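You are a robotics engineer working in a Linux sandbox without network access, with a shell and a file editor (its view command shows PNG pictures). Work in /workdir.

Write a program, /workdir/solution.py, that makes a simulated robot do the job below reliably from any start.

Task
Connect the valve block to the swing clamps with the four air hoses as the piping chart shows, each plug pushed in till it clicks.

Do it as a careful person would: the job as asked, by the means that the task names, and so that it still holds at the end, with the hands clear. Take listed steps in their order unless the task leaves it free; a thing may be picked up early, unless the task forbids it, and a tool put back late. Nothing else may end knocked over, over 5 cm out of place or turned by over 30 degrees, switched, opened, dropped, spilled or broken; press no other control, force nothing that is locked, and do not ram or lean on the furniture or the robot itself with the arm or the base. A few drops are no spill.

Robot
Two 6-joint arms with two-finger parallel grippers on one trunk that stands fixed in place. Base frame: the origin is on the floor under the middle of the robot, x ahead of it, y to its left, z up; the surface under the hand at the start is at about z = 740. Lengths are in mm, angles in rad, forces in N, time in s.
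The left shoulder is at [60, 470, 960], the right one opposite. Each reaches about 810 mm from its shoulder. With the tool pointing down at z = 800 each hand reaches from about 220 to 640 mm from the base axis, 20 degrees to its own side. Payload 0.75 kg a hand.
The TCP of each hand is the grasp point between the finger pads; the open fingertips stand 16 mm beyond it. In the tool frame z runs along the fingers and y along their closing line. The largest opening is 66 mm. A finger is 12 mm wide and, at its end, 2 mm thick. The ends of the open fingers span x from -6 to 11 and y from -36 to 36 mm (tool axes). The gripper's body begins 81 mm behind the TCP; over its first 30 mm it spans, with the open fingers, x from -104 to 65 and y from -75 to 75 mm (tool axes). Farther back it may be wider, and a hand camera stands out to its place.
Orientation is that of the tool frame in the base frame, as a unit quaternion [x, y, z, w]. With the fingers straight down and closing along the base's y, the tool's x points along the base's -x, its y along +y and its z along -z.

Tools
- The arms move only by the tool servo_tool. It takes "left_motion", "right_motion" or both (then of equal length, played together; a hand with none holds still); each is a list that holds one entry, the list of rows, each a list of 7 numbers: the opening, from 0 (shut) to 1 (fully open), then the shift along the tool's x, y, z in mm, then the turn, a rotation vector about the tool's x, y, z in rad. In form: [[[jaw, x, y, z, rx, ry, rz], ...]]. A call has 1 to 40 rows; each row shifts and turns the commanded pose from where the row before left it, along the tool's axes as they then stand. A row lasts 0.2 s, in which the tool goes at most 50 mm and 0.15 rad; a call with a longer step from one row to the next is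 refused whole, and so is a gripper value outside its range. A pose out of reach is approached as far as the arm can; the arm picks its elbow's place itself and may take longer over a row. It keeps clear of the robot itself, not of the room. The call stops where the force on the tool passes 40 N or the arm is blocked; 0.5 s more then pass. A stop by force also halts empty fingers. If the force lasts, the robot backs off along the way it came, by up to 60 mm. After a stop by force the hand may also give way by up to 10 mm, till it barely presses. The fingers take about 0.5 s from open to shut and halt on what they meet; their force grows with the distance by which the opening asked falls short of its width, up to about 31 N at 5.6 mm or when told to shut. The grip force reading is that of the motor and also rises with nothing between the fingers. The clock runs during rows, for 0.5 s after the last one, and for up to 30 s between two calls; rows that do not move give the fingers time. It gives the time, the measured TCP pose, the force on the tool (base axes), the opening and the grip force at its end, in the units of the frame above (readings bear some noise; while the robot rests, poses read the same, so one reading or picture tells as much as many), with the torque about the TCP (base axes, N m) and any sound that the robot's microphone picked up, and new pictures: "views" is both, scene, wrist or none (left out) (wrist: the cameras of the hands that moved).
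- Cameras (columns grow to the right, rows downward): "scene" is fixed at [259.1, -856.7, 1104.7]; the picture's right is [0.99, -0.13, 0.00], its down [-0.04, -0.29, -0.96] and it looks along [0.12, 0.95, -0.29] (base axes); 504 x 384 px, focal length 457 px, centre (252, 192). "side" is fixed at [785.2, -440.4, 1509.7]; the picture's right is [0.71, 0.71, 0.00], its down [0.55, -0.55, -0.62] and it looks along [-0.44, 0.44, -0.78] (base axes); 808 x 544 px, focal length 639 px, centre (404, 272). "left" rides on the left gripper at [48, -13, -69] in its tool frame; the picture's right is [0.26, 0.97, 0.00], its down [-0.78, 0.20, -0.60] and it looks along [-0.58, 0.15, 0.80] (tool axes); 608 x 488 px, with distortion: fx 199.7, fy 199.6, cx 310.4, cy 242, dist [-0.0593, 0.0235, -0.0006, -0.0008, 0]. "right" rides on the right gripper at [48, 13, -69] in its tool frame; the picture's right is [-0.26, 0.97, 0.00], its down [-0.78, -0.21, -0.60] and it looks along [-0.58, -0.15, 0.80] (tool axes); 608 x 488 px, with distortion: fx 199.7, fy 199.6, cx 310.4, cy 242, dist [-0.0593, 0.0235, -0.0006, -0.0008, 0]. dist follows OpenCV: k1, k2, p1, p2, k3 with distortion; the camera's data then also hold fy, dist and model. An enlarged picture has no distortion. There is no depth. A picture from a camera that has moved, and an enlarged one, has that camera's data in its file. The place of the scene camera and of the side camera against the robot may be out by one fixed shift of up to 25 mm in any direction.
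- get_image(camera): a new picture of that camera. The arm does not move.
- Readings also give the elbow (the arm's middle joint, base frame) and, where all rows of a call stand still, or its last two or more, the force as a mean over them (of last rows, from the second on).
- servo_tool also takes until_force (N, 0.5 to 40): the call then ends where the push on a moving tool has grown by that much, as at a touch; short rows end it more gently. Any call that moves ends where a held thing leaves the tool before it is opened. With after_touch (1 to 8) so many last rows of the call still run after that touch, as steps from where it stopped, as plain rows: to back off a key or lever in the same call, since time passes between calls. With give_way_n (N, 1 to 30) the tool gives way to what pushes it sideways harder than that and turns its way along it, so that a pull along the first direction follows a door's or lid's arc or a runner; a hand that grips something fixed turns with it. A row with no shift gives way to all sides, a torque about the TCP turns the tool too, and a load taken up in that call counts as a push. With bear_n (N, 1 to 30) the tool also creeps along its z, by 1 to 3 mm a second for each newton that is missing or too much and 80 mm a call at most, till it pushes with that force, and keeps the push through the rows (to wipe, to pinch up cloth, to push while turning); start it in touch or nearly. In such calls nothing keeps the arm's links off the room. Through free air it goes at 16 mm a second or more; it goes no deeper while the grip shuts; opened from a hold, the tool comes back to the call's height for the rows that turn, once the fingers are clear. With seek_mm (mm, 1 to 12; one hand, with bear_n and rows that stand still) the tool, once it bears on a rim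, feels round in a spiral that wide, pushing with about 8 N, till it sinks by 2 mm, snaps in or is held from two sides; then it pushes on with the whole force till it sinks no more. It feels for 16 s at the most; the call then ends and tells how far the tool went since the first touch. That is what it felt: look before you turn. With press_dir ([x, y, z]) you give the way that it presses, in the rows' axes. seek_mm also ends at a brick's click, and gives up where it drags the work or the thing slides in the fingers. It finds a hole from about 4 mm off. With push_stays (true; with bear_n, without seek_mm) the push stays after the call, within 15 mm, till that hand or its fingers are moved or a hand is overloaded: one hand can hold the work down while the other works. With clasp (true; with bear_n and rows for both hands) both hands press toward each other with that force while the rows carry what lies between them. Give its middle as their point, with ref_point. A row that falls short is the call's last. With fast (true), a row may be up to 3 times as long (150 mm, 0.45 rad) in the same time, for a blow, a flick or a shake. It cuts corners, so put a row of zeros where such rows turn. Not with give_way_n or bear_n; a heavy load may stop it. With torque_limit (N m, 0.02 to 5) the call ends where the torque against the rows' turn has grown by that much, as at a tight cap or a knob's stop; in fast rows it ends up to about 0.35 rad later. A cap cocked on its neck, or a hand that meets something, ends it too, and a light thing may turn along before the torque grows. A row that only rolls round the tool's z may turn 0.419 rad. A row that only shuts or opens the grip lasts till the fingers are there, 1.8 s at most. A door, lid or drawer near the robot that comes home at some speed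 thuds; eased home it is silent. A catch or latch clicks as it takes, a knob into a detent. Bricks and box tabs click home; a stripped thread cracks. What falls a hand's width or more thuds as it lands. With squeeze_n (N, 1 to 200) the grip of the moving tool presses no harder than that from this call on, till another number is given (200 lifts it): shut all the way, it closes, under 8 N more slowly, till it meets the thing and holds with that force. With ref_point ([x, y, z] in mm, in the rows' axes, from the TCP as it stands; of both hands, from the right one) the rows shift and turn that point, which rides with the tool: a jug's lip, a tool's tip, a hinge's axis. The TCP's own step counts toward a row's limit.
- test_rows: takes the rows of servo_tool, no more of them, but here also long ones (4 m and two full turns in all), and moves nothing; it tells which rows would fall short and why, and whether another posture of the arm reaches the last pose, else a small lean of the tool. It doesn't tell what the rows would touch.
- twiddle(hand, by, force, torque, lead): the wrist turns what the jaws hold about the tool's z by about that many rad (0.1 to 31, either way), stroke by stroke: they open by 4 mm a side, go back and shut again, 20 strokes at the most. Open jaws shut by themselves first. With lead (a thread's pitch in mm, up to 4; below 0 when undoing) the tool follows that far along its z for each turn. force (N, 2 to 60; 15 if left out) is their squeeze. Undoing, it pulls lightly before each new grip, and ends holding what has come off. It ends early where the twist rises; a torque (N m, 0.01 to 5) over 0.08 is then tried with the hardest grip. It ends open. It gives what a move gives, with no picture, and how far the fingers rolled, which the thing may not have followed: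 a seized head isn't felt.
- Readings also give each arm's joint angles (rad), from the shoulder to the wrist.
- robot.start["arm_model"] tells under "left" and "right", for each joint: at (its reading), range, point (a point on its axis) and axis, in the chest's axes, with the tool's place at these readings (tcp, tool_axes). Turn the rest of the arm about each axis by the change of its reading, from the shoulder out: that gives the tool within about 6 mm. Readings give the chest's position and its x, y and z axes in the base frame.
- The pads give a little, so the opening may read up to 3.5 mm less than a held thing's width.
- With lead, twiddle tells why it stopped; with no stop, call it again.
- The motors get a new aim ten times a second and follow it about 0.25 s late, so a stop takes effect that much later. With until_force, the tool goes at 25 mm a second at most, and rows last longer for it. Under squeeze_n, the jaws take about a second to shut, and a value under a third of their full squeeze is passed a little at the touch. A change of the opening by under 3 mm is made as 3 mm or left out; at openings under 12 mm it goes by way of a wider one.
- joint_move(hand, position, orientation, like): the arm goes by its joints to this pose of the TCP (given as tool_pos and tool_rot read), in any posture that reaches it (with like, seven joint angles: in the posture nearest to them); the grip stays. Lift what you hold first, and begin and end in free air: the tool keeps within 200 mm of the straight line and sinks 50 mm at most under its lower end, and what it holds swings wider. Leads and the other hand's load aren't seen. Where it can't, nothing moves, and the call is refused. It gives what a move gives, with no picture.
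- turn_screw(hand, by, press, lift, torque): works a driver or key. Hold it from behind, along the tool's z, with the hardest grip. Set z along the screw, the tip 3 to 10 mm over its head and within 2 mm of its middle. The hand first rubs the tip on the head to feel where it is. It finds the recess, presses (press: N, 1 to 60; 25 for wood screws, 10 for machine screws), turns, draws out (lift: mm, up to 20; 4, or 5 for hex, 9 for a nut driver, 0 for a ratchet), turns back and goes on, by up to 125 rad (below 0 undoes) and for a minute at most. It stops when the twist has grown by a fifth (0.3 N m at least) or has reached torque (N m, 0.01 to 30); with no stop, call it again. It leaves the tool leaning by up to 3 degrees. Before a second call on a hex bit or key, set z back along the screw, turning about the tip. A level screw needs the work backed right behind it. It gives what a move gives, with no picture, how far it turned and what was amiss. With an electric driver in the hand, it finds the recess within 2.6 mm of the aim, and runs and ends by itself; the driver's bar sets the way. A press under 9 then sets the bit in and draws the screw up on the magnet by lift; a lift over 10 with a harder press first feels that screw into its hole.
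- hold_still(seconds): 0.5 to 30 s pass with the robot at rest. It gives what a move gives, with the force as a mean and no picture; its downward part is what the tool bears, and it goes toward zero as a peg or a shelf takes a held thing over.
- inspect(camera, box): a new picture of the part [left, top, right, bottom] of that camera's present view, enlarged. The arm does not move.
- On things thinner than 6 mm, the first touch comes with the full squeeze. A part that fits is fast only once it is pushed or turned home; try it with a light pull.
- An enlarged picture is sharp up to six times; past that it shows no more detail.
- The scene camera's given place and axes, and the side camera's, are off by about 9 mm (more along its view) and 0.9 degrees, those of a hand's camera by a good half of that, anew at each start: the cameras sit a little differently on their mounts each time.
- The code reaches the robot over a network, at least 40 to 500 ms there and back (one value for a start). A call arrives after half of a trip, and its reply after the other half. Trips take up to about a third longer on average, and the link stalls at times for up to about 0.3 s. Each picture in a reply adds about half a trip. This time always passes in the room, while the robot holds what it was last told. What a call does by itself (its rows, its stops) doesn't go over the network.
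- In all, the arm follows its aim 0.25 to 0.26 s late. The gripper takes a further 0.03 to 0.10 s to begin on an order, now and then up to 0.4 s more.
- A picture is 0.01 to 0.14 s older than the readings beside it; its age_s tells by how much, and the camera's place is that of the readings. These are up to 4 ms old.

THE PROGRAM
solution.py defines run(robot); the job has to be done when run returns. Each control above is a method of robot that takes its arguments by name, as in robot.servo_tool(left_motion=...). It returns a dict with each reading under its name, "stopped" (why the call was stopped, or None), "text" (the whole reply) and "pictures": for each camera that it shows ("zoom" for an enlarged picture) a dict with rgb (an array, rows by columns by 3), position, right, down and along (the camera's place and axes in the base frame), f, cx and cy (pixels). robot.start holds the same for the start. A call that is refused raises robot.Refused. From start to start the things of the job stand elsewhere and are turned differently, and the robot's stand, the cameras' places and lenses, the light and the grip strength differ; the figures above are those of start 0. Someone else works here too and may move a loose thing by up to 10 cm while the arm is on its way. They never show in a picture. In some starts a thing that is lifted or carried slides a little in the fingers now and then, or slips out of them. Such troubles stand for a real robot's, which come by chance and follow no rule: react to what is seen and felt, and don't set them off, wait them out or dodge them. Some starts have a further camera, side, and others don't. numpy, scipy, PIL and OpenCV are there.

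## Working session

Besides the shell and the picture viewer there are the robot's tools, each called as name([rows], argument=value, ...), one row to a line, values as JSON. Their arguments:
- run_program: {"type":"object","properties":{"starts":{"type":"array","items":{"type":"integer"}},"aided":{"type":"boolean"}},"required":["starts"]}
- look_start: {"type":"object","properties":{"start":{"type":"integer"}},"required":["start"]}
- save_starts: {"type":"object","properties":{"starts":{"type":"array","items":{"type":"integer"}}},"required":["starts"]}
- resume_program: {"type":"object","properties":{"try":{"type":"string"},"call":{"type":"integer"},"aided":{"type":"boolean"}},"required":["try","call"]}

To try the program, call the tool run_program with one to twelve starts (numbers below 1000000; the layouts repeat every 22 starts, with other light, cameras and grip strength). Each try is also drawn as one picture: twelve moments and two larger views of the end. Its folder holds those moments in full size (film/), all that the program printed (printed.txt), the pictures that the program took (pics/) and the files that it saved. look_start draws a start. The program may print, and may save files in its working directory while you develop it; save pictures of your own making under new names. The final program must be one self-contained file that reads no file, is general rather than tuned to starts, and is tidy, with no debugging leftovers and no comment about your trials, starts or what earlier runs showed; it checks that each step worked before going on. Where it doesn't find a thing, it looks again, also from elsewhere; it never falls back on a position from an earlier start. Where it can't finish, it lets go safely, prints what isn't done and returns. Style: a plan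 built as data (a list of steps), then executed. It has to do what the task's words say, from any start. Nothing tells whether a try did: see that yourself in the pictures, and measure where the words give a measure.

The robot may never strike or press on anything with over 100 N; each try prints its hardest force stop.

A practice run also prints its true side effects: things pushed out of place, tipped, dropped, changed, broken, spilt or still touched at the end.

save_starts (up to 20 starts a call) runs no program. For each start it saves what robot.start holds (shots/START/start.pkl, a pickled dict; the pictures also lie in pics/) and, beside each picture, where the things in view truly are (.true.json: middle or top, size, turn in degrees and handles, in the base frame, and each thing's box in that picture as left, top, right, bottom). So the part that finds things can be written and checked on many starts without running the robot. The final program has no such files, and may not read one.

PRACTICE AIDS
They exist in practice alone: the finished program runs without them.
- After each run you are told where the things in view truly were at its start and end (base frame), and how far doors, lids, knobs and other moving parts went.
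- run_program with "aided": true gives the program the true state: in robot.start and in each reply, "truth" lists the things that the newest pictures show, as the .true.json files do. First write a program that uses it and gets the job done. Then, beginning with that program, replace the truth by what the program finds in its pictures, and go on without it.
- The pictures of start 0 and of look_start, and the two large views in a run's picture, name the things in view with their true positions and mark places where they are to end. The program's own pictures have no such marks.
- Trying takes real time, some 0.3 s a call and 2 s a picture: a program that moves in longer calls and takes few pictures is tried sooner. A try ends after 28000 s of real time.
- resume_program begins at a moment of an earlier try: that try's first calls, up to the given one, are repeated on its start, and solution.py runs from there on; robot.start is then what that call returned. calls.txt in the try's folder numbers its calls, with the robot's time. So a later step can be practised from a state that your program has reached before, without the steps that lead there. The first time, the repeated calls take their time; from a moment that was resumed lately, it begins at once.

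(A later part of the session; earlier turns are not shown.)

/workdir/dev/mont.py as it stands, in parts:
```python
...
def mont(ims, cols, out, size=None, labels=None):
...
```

run_program(starts=[11,12,13,14,15,16,17,18,19,20,21])

```text
start 11: the program ran to its end; ended at 12 s after 9 calls; force stops 0; side effects: none; picture: runs/019_start11/film.png
truly, at the start (base frame, mm): red air hose middle [316.0, 9.0, 743.0]; red hose plug middle [304.0, 255.0, 747.0], turned 56.0 degrees; red hose plug middle [328.0, -236.0, 747.0], turned 37.0 degrees; blue air hose middle [270.0, -221.0, 743.0]; blue hose plug middle [288.0, 23.0, 747.0], turned 20.0 degrees; blue hose plug middle [257.0, -467.0, 747.0], turned 45.0 degrees; yellow air hose middle [413.0, -158.0, 743.0]; yellow hose plug middle [360.0, 82.0, 747.0], turned 41.0 degrees; yellow hose plug middle [471.0, -396.0, 747.0], turned -167.0 degrees; green air hose middle [308.0, -139.0, 743.0]; green hose plug middle [302.0, 106.0, 747.0], turned 153.0 degrees; green hose plug middle [315.0, -384.0, 747.0], turned 156.0 degrees; piping chart middle [717.0, -132.0, 873.0], turned -79.0 degrees
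truly, at the end (base frame, mm): red air hose middle [316.0, 9.0, 743.0]; red hose plug middle [304.0, 255.0, 747.0], turned 56.0 degrees; red hose plug middle [328.0, -236.0, 747.0], turned 37.0 degrees; blue air hose middle [270.0, -221.0, 743.0]; blue hose plug middle [288.0, 23.0, 747.0], turned 20.0 degrees; blue hose plug middle [257.0, -467.0, 747.0], turned 45.0 degrees; yellow air hose middle [413.0, -158.0, 743.0]; yellow hose plug middle [360.0, 82.0, 747.0], turned 41.0 degrees; yellow hose plug middle [471.0, -396.0, 747.0], turned -167.0 degrees; green air hose middle [308.0, -139.0, 743.0]; green hose plug middle [302.0, 106.0, 747.0], turned 153.0 degrees; green hose plug middle [315.0, -384.0, 747.0], turned 156.0 degrees; piping chart middle [717.0, -132.0, 873.0], turned -79.0 degrees; ramp shoe middle [380.0, -710.0, 759.0], turned 90.0 degrees

start 12: the program ran to its end; ended at 16 s after 9 calls; force stops 0; side effects: none; picture: runs/019_start12/film.png
truly, at the start (base frame, mm): red air hose middle [448.0, 100.0, 745.0]; red hose plug middle [498.0, 337.0, 747.0], turned 176.0 degrees; red hose plug middle [394.0, -135.0, 747.0], turned 155.0 degrees; blue air hose middle [333.0, 82.0, 743.0]; blue hose plug middle [377.0, 323.0, 747.0], turned 14.0 degrees; blue hose plug middle [293.0, -160.0, 747.0], turned 39.0 degrees; yellow air hose middle [441.0, 100.0, 743.0]; yellow hose plug middle [433.0, 345.0, 747.0], turned 21.0 degrees; yellow hose plug middle [452.0, -144.0, 747.0], turned -138.0 degrees; green air hose middle [384.0, -46.0, 744.0]; green hose plug middle [444.0, 192.0, 747.0], turned -105.0 degrees; green hose plug middle [327.0, -285.0, 747.0], turned 148.0 degrees
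truly, at the end (base frame, mm): red air hose middle [448.0, 100.0, 745.0]; red hose plug middle [498.0, 337.0, 747.0], turned 176.0 degrees; red hose plug middle [394.0, -135.0, 747.0], turned 155.0 degrees; blue air hose middle [333.0, 82.0, 743.0]; blue hose plug middle [377.0, 323.0, 747.0], turned 14.0 degrees; blue hose plug middle [293.0, -160.0, 747.0], turned 39.0 degrees; yellow air hose middle [441.0, 100.0, 743.0]; yellow hose plug middle [433.0, 345.0, 747.0], turned 21.0 degrees; yellow hose plug middle [452.0, -144.0, 747.0], turned -138.0 degrees; green air hose middle [384.0, -46.0, 744.0]; green hose plug middle [444.0, 192.0, 747.0], turned -105.0 degrees; green hose plug middle [327.0, -285.0, 747.0], turned 148.0 degrees; ramp shoe middle [430.0, -610.0, 759.0], turned 90.0 degrees

start 13: the program ran to its end; ended at 14 s after 9 calls; force stops 0; side effects: none; picture: runs/019_start13/film.png
truly, at the start (base frame, mm): red air hose middle [369.0, -120.0, 744.0]; red hose plug middle [423.0, 120.0, 747.0], turned -103.0 degrees; red hose plug middle [324.0, -361.0, 747.0], turned 68.0 degrees; blue air hose middle [278.0, -121.0, 743.0]; blue hose plug middle [301.0, 123.0, 747.0], turned 18.0 degrees; blue hose plug middle [259.0, -366.0, 747.0], turned 44.0 degrees; yellow air hose middle [331.0, 1.0, 744.0]; yellow hose plug middle [323.0, 247.0, 747.0], turned 76.0 degrees; yellow hose plug middle [363.0, -242.0, 747.0], turned -72.0 degrees; green air hose middle [404.0, 48.0, 743.0]; green hose plug middle [396.0, 291.0, 747.0], turned -178.0 degrees; green hose plug middle [423.0, -195.0, 747.0], turned 180.0 degrees
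truly, at the end (base frame, mm): red air hose middle [369.0, -120.0, 744.0]; red hose plug middle [423.0, 120.0, 747.0], turned -103.0 degrees; red hose plug middle [324.0, -361.0, 747.0], turned 68.0 degrees; blue air hose middle [278.0, -121.0, 743.0]; blue hose plug middle [301.0, 123.0, 747.0], turned 18.0 degrees; blue hose plug middle [259.0, -366.0, 747.0], turned 44.0 degrees; yellow air hose middle [331.0, 1.0, 744.0]; yellow hose plug middle [323.0, 247.0, 747.0], turned 76.0 degrees; yellow hose plug middle [363.0, -242.0, 747.0], turned -72.0 degrees; green air hose middle [404.0, 48.0, 743.0]; green hose plug middle [396.0, 291.0, 747.0], turned -178.0 degrees; green hose plug middle [423.0, -195.0, 747.0], turned 180.0 degrees; ramp shoe middle [380.0, -660.0, 759.0], turned 90.0 degrees; flat shoe middle [480.0, -660.0, 759.0], turned -86.0 degrees

start 14: the program ran to its end; ended at 17 s after 9 calls; force stops 0; side effects: none; picture: runs/019_start14/film.png
truly, at the start (base frame, mm): red air hose middle [471.0, -86.0, 743.0]; red hose plug middle [441.0, 158.0, 747.0], turned 61.0 degrees; red hose plug middle [501.0, -330.0, 747.0], turned 41.0 degrees; blue air hose middle [326.0, -210.0, 743.0]; blue hose plug middle [314.0, 34.0, 747.0], turned 27.0 degrees; blue hose plug middle [342.0, -456.0, 747.0], turned 52.0 degrees; yellow air hose middle [459.0, -163.0, 743.0]; yellow hose plug middle [427.0, 80.0, 747.0], turned 56.0 degrees; yellow hose plug middle [495.0, -406.0, 747.0], turned 142.0 degrees; green air hose middle [437.0, -258.0, 743.0]; green hose plug middle [387.0, -17.0, 747.0], turned 164.0 degrees; green hose plug middle [488.0, -498.0, 747.0], turned 166.0 degrees
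truly, at the end (base frame, mm): red air hose middle [471.0, -86.0, 743.0]; red hose plug middle [441.0, 158.0, 747.0], turned 61.0 degrees; red hose plug middle [501.0, -330.0, 747.0], turned 41.0 degrees; blue air hose middle [326.0, -210.0, 743.0]; blue hose plug middle [314.0, 34.0, 747.0], turned 27.0 degrees; blue hose plug middle [342.0, -456.0, 747.0], turned 52.0 degrees; yellow air hose middle [459.0, -163.0, 743.0]; yellow hose plug middle [427.0, 80.0, 747.0], turned 56.0 degrees; yellow hose plug middle [495.0, -406.0, 747.0], turned 142.0 degrees; green air hose middle [437.0, -258.0, 743.0]; green hose plug middle [387.0, -17.0, 747.0], turned 164.0 degrees; green hose plug middle [488.0, -498.0, 747.0], turned 166.0 degrees; piping chart middle [763.0, -277.0, 873.0], turned -88.0 degrees

start 15: the program ran to its end; ended at 16 s after 9 calls; force stops 0; side effects: none; picture: runs/019_start15/film.png
truly, at the start (base frame, mm): red air hose middle [347.0, 0.0, 745.0]; red hose plug middle [384.0, 240.0, 747.0], turned 151.0 degrees; red hose plug middle [332.0, -240.0, 747.0], turned 139.0 degrees; blue air hose middle [232.0, -131.0, 743.0]; blue hose plug middle [219.0, 113.0, 747.0], turned 27.0 degrees; blue hose plug middle [250.0, -377.0, 747.0], turned 52.0 degrees; yellow air hose middle [376.0, -91.0, 745.0]; yellow hose plug middle [341.0, 150.0, 747.0], turned 7.0 degrees; yellow hose plug middle [402.0, -330.0, 747.0], turned 24.0 degrees; green air hose middle [396.0, -74.0, 743.0]; green hose plug middle [436.0, 168.0, 747.0], turned 169.0 degrees; green hose plug middle [358.0, -316.0, 747.0], turned 173.0 degrees; piping chart middle [686.0, 35.0, 873.0], turned -80.0 degrees
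truly, at the end (base frame, mm): red air hose middle [347.0, 0.0, 745.0]; red hose plug middle [384.0, 240.0, 747.0], turned 151.0 degrees; red hose plug middle [332.0, -240.0, 747.0], turned 139.0 degrees; blue air hose middle [232.0, -131.0, 743.0]; blue hose plug middle [219.0, 113.0, 747.0], turned 27.0 degrees; blue hose plug middle [250.0, -377.0, 747.0], turned 52.0 degrees; yellow air hose middle [376.0, -91.0, 745.0]; yellow hose plug middle [341.0, 150.0, 747.0], turned 7.0 degrees; yellow hose plug middle [402.0, -330.0, 747.0], turned 24.0 degrees; green air hose middle [396.0, -74.0, 743.0]; green hose plug middle [436.0, 168.0, 747.0], turned 169.0 degrees; green hose plug middle [358.0, -316.0, 747.0], turned 173.0 degrees; ramp shoe middle [380.0, -660.0, 759.0], turned 90.0 degrees; piping chart middle [686.0, 35.0, 873.0], turned -80.0 degrees; flat shoe middle [480.0, -660.0, 759.0], turned -86.0 degrees

start 16: the program ran to its end; ended at 13 s after 9 calls; force stops 0; side effects: none; picture: runs/019_start16/film.png
truly, at the start (base frame, mm): red air hose middle [431.0, -127.0, 745.0]; red hose plug middle [382.0, 113.0, 747.0], turned 143.0 degrees; red hose plug middle [470.0, -370.0, 747.0], turned 72.0 degrees; blue air hose middle [278.0, -200.0, 743.0]; blue hose plug middle [297.0, 44.0, 747.0], turned 20.0 degrees; blue hose plug middle [263.0, -446.0, 747.0], turned 45.0 degrees; yellow air hose middle [473.0, -168.0, 745.0]; yellow hose plug middle [510.0, 76.0, 747.0], turned 16.0 degrees; yellow hose plug middle [413.0, -403.0, 747.0], turned -152.0 degrees; green air hose middle [413.0, -237.0, 743.0]; green hose plug middle [466.0, 2.0, 747.0], turned 168.0 degrees; green hose plug middle [377.0, -480.0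, 747.0], turned 173.0 degrees; piping chart middle [750.0, -217.0, 873.0], turned -96.0 degrees
truly, at the end (base frame, mm): red air hose middle [431.0, -127.0, 745.0]; red hose plug middle [382.0, 113.0, 747.0], turned 143.0 degrees; red hose plug middle [470.0, -370.0, 747.0], turned 72.0 degrees; blue air hose middle [278.0, -200.0, 743.0]; blue hose plug middle [297.0, 44.0, 747.0], turned 20.0 degrees; blue hose plug middle [263.0, -446.0, 747.0], turned 45.0 degrees; yellow air hose middle [473.0, -168.0, 745.0]; yellow hose plug middle [510.0, 76.0, 747.0], turned 16.0 degrees; yellow hose plug middle [413.0, -403.0, 747.0], turned -152.0 degrees; green air hose middle [413.0, -237.0, 743.0]; green hose plug middle [466.0, 2.0, 747.0], turned 168.0 degrees; green hose plug middle [377.0, -480.0, 747.0], turned 173.0 degrees; piping chart middle [750.0, -217.0, 873.0], turned -96.0 degrees

start 17: the program ran to its end; ended at 11 s after 9 calls; force stops 0; side effects: none; picture: runs/019_start17/film.png
truly, at the start (base frame, mm): red air hose middle [443.0, -175.0, 743.0]; red hose plug middle [477.0, 68.0, 747.0], turned 28.0 degrees; red hose plug middle [408.0, -418.0, 747.0], turned 29.0 degrees; blue air hose middle [272.0, -119.0, 743.0]; blue hose plug middle [264.0, 126.0, 747.0], turned 26.0 degrees; blue hose plug middle [284.0, -365.0, 747.0], turned 51.0 degrees; yellow air hose middle [436.0, -44.0, 744.0]; yellow hose plug middle [453.0, 201.0, 747.0], turned 75.0 degrees; yellow hose plug middle [429.0, -289.0, 747.0], turned -89.0 degrees; green air hose middle [356.0, -90.0, 743.0]; green hose plug middle [378.0, 155.0, 747.0], turned 147.0 degrees; green hose plug middle [335.0, -334.0, 747.0], turned 149.0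 degrees
truly, at the end (base frame, mm): red air hose middle [443.0, -175.0, 743.0]; red hose plug middle [477.0, 68.0, 747.0], turned 28.0 degrees; red hose plug middle [408.0, -418.0, 747.0], turned 29.0 degrees; blue air hose middle [272.0, -119.0, 743.0]; blue hose plug middle [264.0, 126.0, 747.0], turned 26.0 degrees; blue hose plug middle [284.0, -365.0, 747.0], turned 51.0 degrees; yellow air hose middle [436.0, -44.0, 744.0]; yellow hose plug middle [453.0, 201.0, 747.0], turned 75.0 degrees; yellow hose plug middle [429.0, -289.0, 747.0], turned -89.0 degrees; green air hose middle [356.0, -90.0, 743.0]; green hose plug middle [378.0, 155.0, 747.0], turned 147.0 degrees; green hose plug middle [335.0, -334.0, 747.0], turned 149.0 degrees; piping chart middle [715.0, -151.0, 873.0], turned -94.0 degrees

start 18: the program ran to its end; ended at 14 s after 9 calls; force stops 0; side effects: none; picture: runs/019_start18/film.png
truly, at the start (base frame, mm): red air hose middle [447.0, -80.0, 746.0]; red hose plug middle [524.0, 153.0, 747.0], turned 165.0 degrees; red hose plug middle [392.0, -318.0, 747.0], turned -7.0 degrees; blue air hose middle [306.0, -112.0, 743.0]; blue hose plug middle [353.0, 128.0, 747.0], turned 13.0 degrees; blue hose plug middle [263.0, -354.0, 747.0], turned 38.0 degrees; yellow air hose middle [425.0, -101.0, 743.0]; yellow hose plug middle [431.0, 144.0, 747.0], turned 30.0 degrees; yellow hose plug middle [439.0, -345.0, 747.0], turned 152.0 degrees; green air hose middle [341.0, -277.0, 743.0]; green hose plug middle [338.0, -31.0, 747.0], turned 153.0 degrees; green hose plug middle [346.0, -522.0, 747.0], turned 155.0 degrees; piping chart middle [762.0, -102.0, 873.0], turned -99.0 degrees
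truly, at the end (base frame, mm): red air hose middle [447.0, -80.0, 746.0]; red hose plug middle [524.0, 153.0, 747.0], turned 165.0 degrees; red hose plug middle [392.0, -318.0, 747.0], turned -7.0 degrees; blue air hose middle [306.0, -112.0, 743.0]; blue hose plug middle [353.0, 128.0, 747.0], turned 13.0 degrees; blue hose plug middle [263.0, -354.0, 747.0], turned 38.0 degrees; yellow air hose middle [425.0, -101.0, 743.0]; yellow hose plug middle [431.0, 144.0, 747.0], turned 30.0 degrees; yellow hose plug middle [439.0, -345.0, 747.0], turned 152.0 degrees; green air hose middle [341.0, -277.0, 743.0]; green hose plug middle [338.0, -31.0, 747.0], turned 153.0 degrees; green hose plug middle [346.0, -522.0, 747.0], turned 155.0 degrees

start 19: the program ran to its end; ended at 16 s after 9 calls; force stops 0; side effects: none; picture: runs/019_start19/film.png
truly, at the start (base frame, mm): red air hose middle [381.0, -120.0, 743.0]; red hose plug middle [383.0, 125.0, 747.0], turned 51.0 degrees; red hose plug middle [379.0, -365.0, 747.0], turned 22.0 degrees; blue air hose middle [389.0, 5.0, 745.0]; blue hose plug middle [339.0, 244.0, 747.0], turned 12.0 degrees; blue hose plug middle [448.0, -233.0, 747.0], turned -79.0 degrees; yellow air hose middle [431.0, -168.0, 743.0]; yellow hose plug middle [431.0, 76.0, 747.0], turned -169.0 degrees; yellow hose plug middle [431.0, -413.0, 747.0], turned -170.0 degrees; green air hose middle [310.0, 17.0, 743.0]; green hose plug middle [287.0, 261.0, 747.0], turned 157.0 degrees; green hose plug middle [334.0, -228.0, 747.0], turned 160.0 degrees; piping chart middle [770.0, -1.0, 873.0], turned -97.0 degrees
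truly, at the end (base frame, mm): red air hose middle [381.0, -120.0, 743.0]; red hose plug middle [383.0, 125.0, 747.0], turned 51.0 degrees; red hose plug middle [379.0, -365.0, 747.0], turned 22.0 degrees; blue air hose middle [389.0, 5.0, 745.0]; blue hose plug middle [339.0, 244.0, 747.0], turned 12.0 degrees; blue hose plug middle [448.0, -233.0, 747.0], turned -79.0 degrees; yellow air hose middle [431.0, -168.0, 743.0]; yellow hose plug middle [431.0, 76.0, 747.0], turned -169.0 degrees; yellow hose plug middle [431.0, -413.0, 747.0], turned -170.0 degrees; green air hose middle [310.0, 17.0, 743.0]; green hose plug middle [287.0, 261.0, 747.0], turned 157.0 degrees; green hose plug middle [334.0, -228.0, 747.0], turned 160.0 degrees

start 20: the program ran to its end; ended at 17 s after 9 calls; force stops 0; side effects: none; picture: runs/019_start20/film.png
truly, at the start (base frame, mm): red air hose middle [308.0, 22.0, 743.0]; red hose plug middle [302.0, 264.0, 747.0], turned -30.0 degrees; red hose plug middle [307.0, -221.0, 747.0], turned 7.0 degrees; blue air hose middle [223.0, 16.0, 743.0]; blue hose plug middle [212.0, 261.0, 747.0], turned 27.0 degrees; blue hose plug middle [238.0, -230.0, 747.0], turned 52.0 degrees; yellow air hose middle [376.0, 11.0, 743.0]; yellow hose plug middle [343.0, 255.0, 747.0], turned 56.0 degrees; yellow hose plug middle [413.0, -231.0, 747.0], turned 145.0 degrees; green air hose middle [355.0, -79.0, 744.0]; green hose plug middle [282.0, 155.0, 747.0], turned -139.0 degrees; green hose plug middle [393.0, -318.0, 747.0], turned 36.0 degrees; piping chart middle [719.0, 57.0, 873.0], turned -78.0 degrees
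truly, at the end (base frame, mm): red air hose middle [308.0, 22.0, 743.0]; red hose plug middle [302.0, 264.0, 747.0], turned -30.0 degrees; red hose plug middle [307.0, -221.0, 747.0], turned 7.0 degrees; blue air hose middle [223.0, 16.0, 743.0]; blue hose plug middle [212.0, 261.0, 747.0], turned 27.0 degrees; blue hose plug middle [238.0, -230.0, 747.0], turned 52.0 degrees; yellow air hose middle [376.0, 11.0, 743.0]; yellow hose plug middle [343.0, 255.0, 747.0], turned 56.0 degrees; yellow hose plug middle [413.0, -231.0, 747.0], turned 145.0 degrees; green air hose middle [355.0, -79.0, 744.0]; green hose plug middle [282.0, 155.0, 747.0], turned -139.0 degrees; green hose plug middle [393.0, -318.0, 747.0], turned 36.0 degrees; ramp shoe middle [380.0, -660.0, 759.0], turned 90.0 degrees; piping chart middle [719.0, 57.0, 873.0], turned -78.0 degrees

start 21: the program ran to its end; ended at 12 s after 9 calls; force stops 0; side effects: none; picture: runs/019_start21/film.png
truly, at the start (base frame, mm): red air hose middle [422.0, -236.0, 745.0]; red hose plug middle [465.0, 1.0, 747.0], turned 161.0 degrees; red hose plug middle [393.0, -473.0, 747.0], turned 177.0 degrees; blue air hose middle [310.0, -62.0, 743.0]; blue hose plug middle [317.0, 183.0, 747.0], turned 25.0 degrees; blue hose plug middle [308.0, -307.0, 747.0], turned 35.0 degrees; yellow air hose middle [436.0, -197.0, 743.0]; yellow hose plug middle [418.0, 47.0, 747.0], turned 36.0 degrees; yellow hose plug middle [475.0, -439.0, 747.0], turned 131.0 degrees; green air hose middle [333.0, -167.0, 744.0]; green hose plug middle [301.0, 76.0, 747.0], turned -73.0 degrees; green hose plug middle [350.0, -413.0, 747.0], turned 135.0 degrees
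truly, at the end (base frame, mm): red air hose middle [422.0, -236.0, 745.0]; red hose plug middle [465.0, 1.0, 747.0], turned 161.0 degrees; red hose plug middle [393.0, -473.0, 747.0], turned 177.0 degrees; blue air hose middle [310.0, -62.0, 743.0]; blue hose plug middle [317.0, 183.0, 747.0], turned 25.0 degrees; blue hose plug middle [308.0, -307.0, 747.0], turned 35.0 degrees; yellow air hose middle [436.0, -197.0, 743.0]; yellow hose plug middle [418.0, 47.0, 747.0], turned 36.0 degrees; yellow hose plug middle [475.0, -439.0, 747.0], turned 131.0 degrees; green air hose middle [333.0, -167.0, 744.0]; green hose plug middle [301.0, 76.0, 747.0], turned -73.0 degrees; green hose plug middle [350.0, -413.0, 747.0], turned 135.0 degrees
```

```bash
cd /workdir; cat runs/01[89]_*/printed.txt; cat > dev/data.py <<'EOF'
import glob,pickle,json
def survey(st): return dict(pickle.load(open(glob.glob('/workdir/runs/01[89]_start%d/log.pkl'%st)[0],'rb')))
EOF
cat > dev/m12.py <<'EOF'
import sys; sys.path.insert(0,'dev')
from data import *; from mont import mont; import numpy as np
g=lambda p:(255*(p['rgb'][...,::-1]/255.)**.7).astype(np.uint8)
ims=[]
for st in (3,15,19):
    L=survey(st)
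    ims+=[g(L['table']['pictures']['left']),g(L['table']['pictures']['right']),g(L['ports_left']),g(L['ports_right']),g(L['chart']['pictures']['left']),g(L['chart']['pictures']['right'])]
mont(ims,6,'v/a.png',(330,270))
EOF
python3 dev/m12.py
```

```text
(no output)
```

View /workdir/v/a.png

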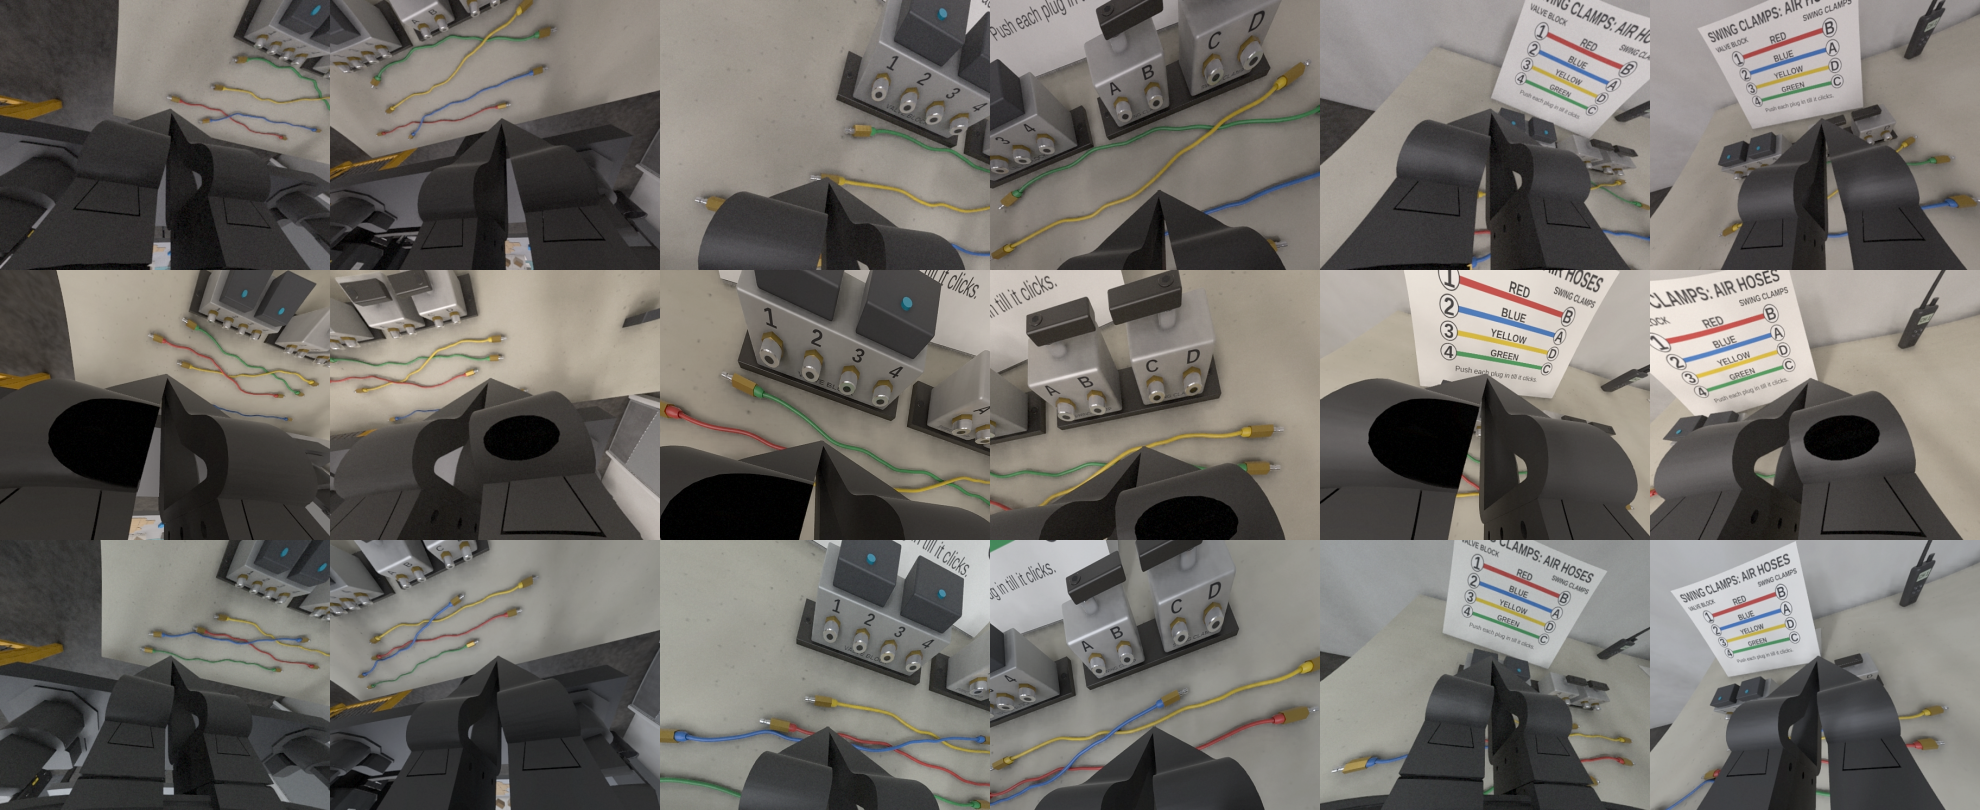

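```bash
cd /workdir; ls; ls dev runs | head -80; wc -l dev/*.py; cat dev/base.py dev/kin.py
```

```text
dev
pics
runs
shots
solution.py
start0
v
dev:
base.py
cam.py
data.py
e1.py
e10.py
e11.py
e12.py
e13.py
e2.py
e3.py
e4.py
e5.py
e6.py
e7.py
e8.py
e9.py
fine.py
hand.py
kin.py
last.sh
m1.py
m10.py
m11.py
m12.py
m2.py
m3.py
m4.py
m5.py
m6.py
m7.py
m8.py
m9.py
mont.py
plot.py
vis.py

runs:
002_start1
004_start0
005_start0
006_start0
007_start0
008_start0
009_start0
010_start0
010_start1
010_start2
011_start0
012_start0
013_start0
014_start0
015_start0
016_start0
017_start0
017_start3
018_start0
018_start1
018_start10
018_start2
018_start3
018_start4
018_start5
018_start6
018_start7
018_start8
018_start9
019_start11
019_start12
019_start13
019_start14
019_start15
019_start16
019_start17
019_start18
019_start19
019_start20
019_start21
   39 dev/base.py
   25 dev/cam.py
    2 dev/data.py
   26 dev/e1.py
   31 dev/e10.py
   40 dev/e11.py
   10 dev/e12.py
   19 dev/e13.py
   15 dev/e2.py
   23 dev/e3.py
   22 dev/e4.py
   27 dev/e5.py
   29 dev/e6.py
   17 dev/e7.py
   19 dev/e8.py
   10 dev/e9.py
   16 dev/fine.py
   40 dev/hand.py
   22 dev/kin.py
   20 dev/m1.py
   14 dev/m10.py
   10 dev/m11.py
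    8 dev/m12.py
   27 dev/m2.py
    8 dev/m3.py
   30 dev/m4.py
   23 dev/m5.py
   23 dev/m6.py
   13 dev/m7.py
   17 dev/m8.py
   11 dev/m9.py
   14 dev/mont.py
   16 dev/plot.py
  141 dev/vis.py
  807 total
import numpy as np, cv2, pickle, os, time
from scipy.spatial.transform import Rotation as Rot
np.set_printoptions(precision=2,suppress=True,linewidth=160)
DOWN=np.diag([-1.,1,-1])
def Rz(a): return Rot.from_euler('z',a,degrees=True).as_matrix()
def Ry(a): return Rot.from_euler('y',a,degrees=True).as_matrix()
def Rx(a): return Rot.from_euler('x',a,degrees=True).as_matrix()
class Arm:
    def __init__(s,robot,side):
        s.r=robot; s.side=side; s.read(robot.start); s.cp=s.p.copy(); s.cR=s.R.copy(); s.jaw=1.0
    def read(s,d):
        s.d=d; s.p=np.array(d[s.side+'_tool_pos']); s.R=Rot.from_quat(d[s.side+'_tool_rot']).as_matrix()
        s.f=np.array(d[s.side+'_ft_force']); s.w=d[s.side+'_grip_width']
    def rows(s,p,R,step=30,turn=0.12,n=None):
        rv=Rot.from_matrix(s.cR.T@R).as_rotvec(); dp=np.array(p)-s.cp
        n=n or int(max(1,np.ceil(np.linalg.norm(dp)/step),np.ceil(np.linalg.norm(rv)/turn)))
        out=[]; Rc=s.cR.copy()
        for i in range(n):
            out.append([s.jaw,*map(float,Rc.T@dp/n),*map(float,rv/n)]); Rc=Rc@Rot.from_rotvec(rv/n).as_matrix()
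        s.cp=np.array(p,float); s.cR=R.copy()
        return out
    def go(s,p,R=None,jaw=None,step=30,wait=0,show=True,**k):
        if jaw is not None: s.jaw=jaw
        rows=s.rows(p,s.cR if R is None else R,step)+[[s.jaw,0,0,0,0,0,0]]*wait
        t0=time.time()
        d=s.r.servo_tool(**{s.side+'_motion':[rows]},**k); s.read(d)
        if show: print(s.side,'t',d['t'],'cmd',s.cp,'err',s.p-s.cp,'rot',np.degrees(Rot.from_matrix(s.R@s.cR.T).as_rotvec()),'f',s.f,'w',s.w,d['stopped'],'real %.1f'%(time.time()-t0))
        return d
LOG=[]
def keep(name,d):
    LOG.append((name,d))
def dump(name='log.pkl'):
    pickle.dump(LOG,open(name,'wb'))
def grasp_R(psi,theta,roll=0):
    a=np.array([1.,0,0]); u=np.array([0,0,1.]); t=np.radians(theta)
    x=np.cos(t)*a+np.sin(t)*u; z=np.sin(t)*a-np.cos(t)*u
    return Rz(psi)@Rx(roll)@np.array([x,np.cross(z,x),z]).T
def zoom(robot,side,cx,cy,w,name='z'):
    z=robot.inspect(camera=side,box=[int(cx-w/2),int(cy-w*0.4),int(cx+w/2),int(cy+w*0.4)]); keep(name,z); return z
class Kin:
    J=[0,1,3,4,5,6]
    def __init__(s,start,side):
        m=start['arm_model'][side]; c=np.array(start['chest position'])
        s.q0=np.array(m['at'])[s.J]; s.pt=np.array(m['point'])[s.J]+[0,0,960]; s.ax=np.array(m['axis'])[s.J]
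        s.ax/=np.linalg.norm(s.ax,axis=1)[:,None]
        s.p0=np.array(m['tcp'])+[0,0,960]; s.R0=Rot.from_matrix(np.array(m['tool_axes']).T).as_matrix(); s.rng=np.array(m['range'])[s.J]
    def fk(s,q,jac=False):
        R=np.eye(3); t=np.zeros(3); A=[];P=[]
        for a,p,d in zip(s.ax,s.pt,q-s.q0):
            A.append(R@a); P.append(R@p+t)
            r=Rot.from_rotvec(a*d).as_matrix(); t=t+R@(p-r@p); R=R@r
        p=R@s.p0+t; Rt=R@s.R0
        if jac: return p,Rt,np.array([np.r_[np.cross(a,p-c),a] for a,c in zip(A,P)]).T
        return p,Rt
    def ik(s,p,R,q):
        q=np.array(q,float)
        for i in range(30):
            pp,RR,J=s.fk(q,True); e=np.r_[p-pp,Rot.from_matrix(R@RR.T).as_rotvec()]
            d=np.linalg.solve(J,e); d*=min(1,0.3/(np.abs(d).max()+1e-12)); q+=d
            if np.abs(d).max()<1e-7: break
        return q
```

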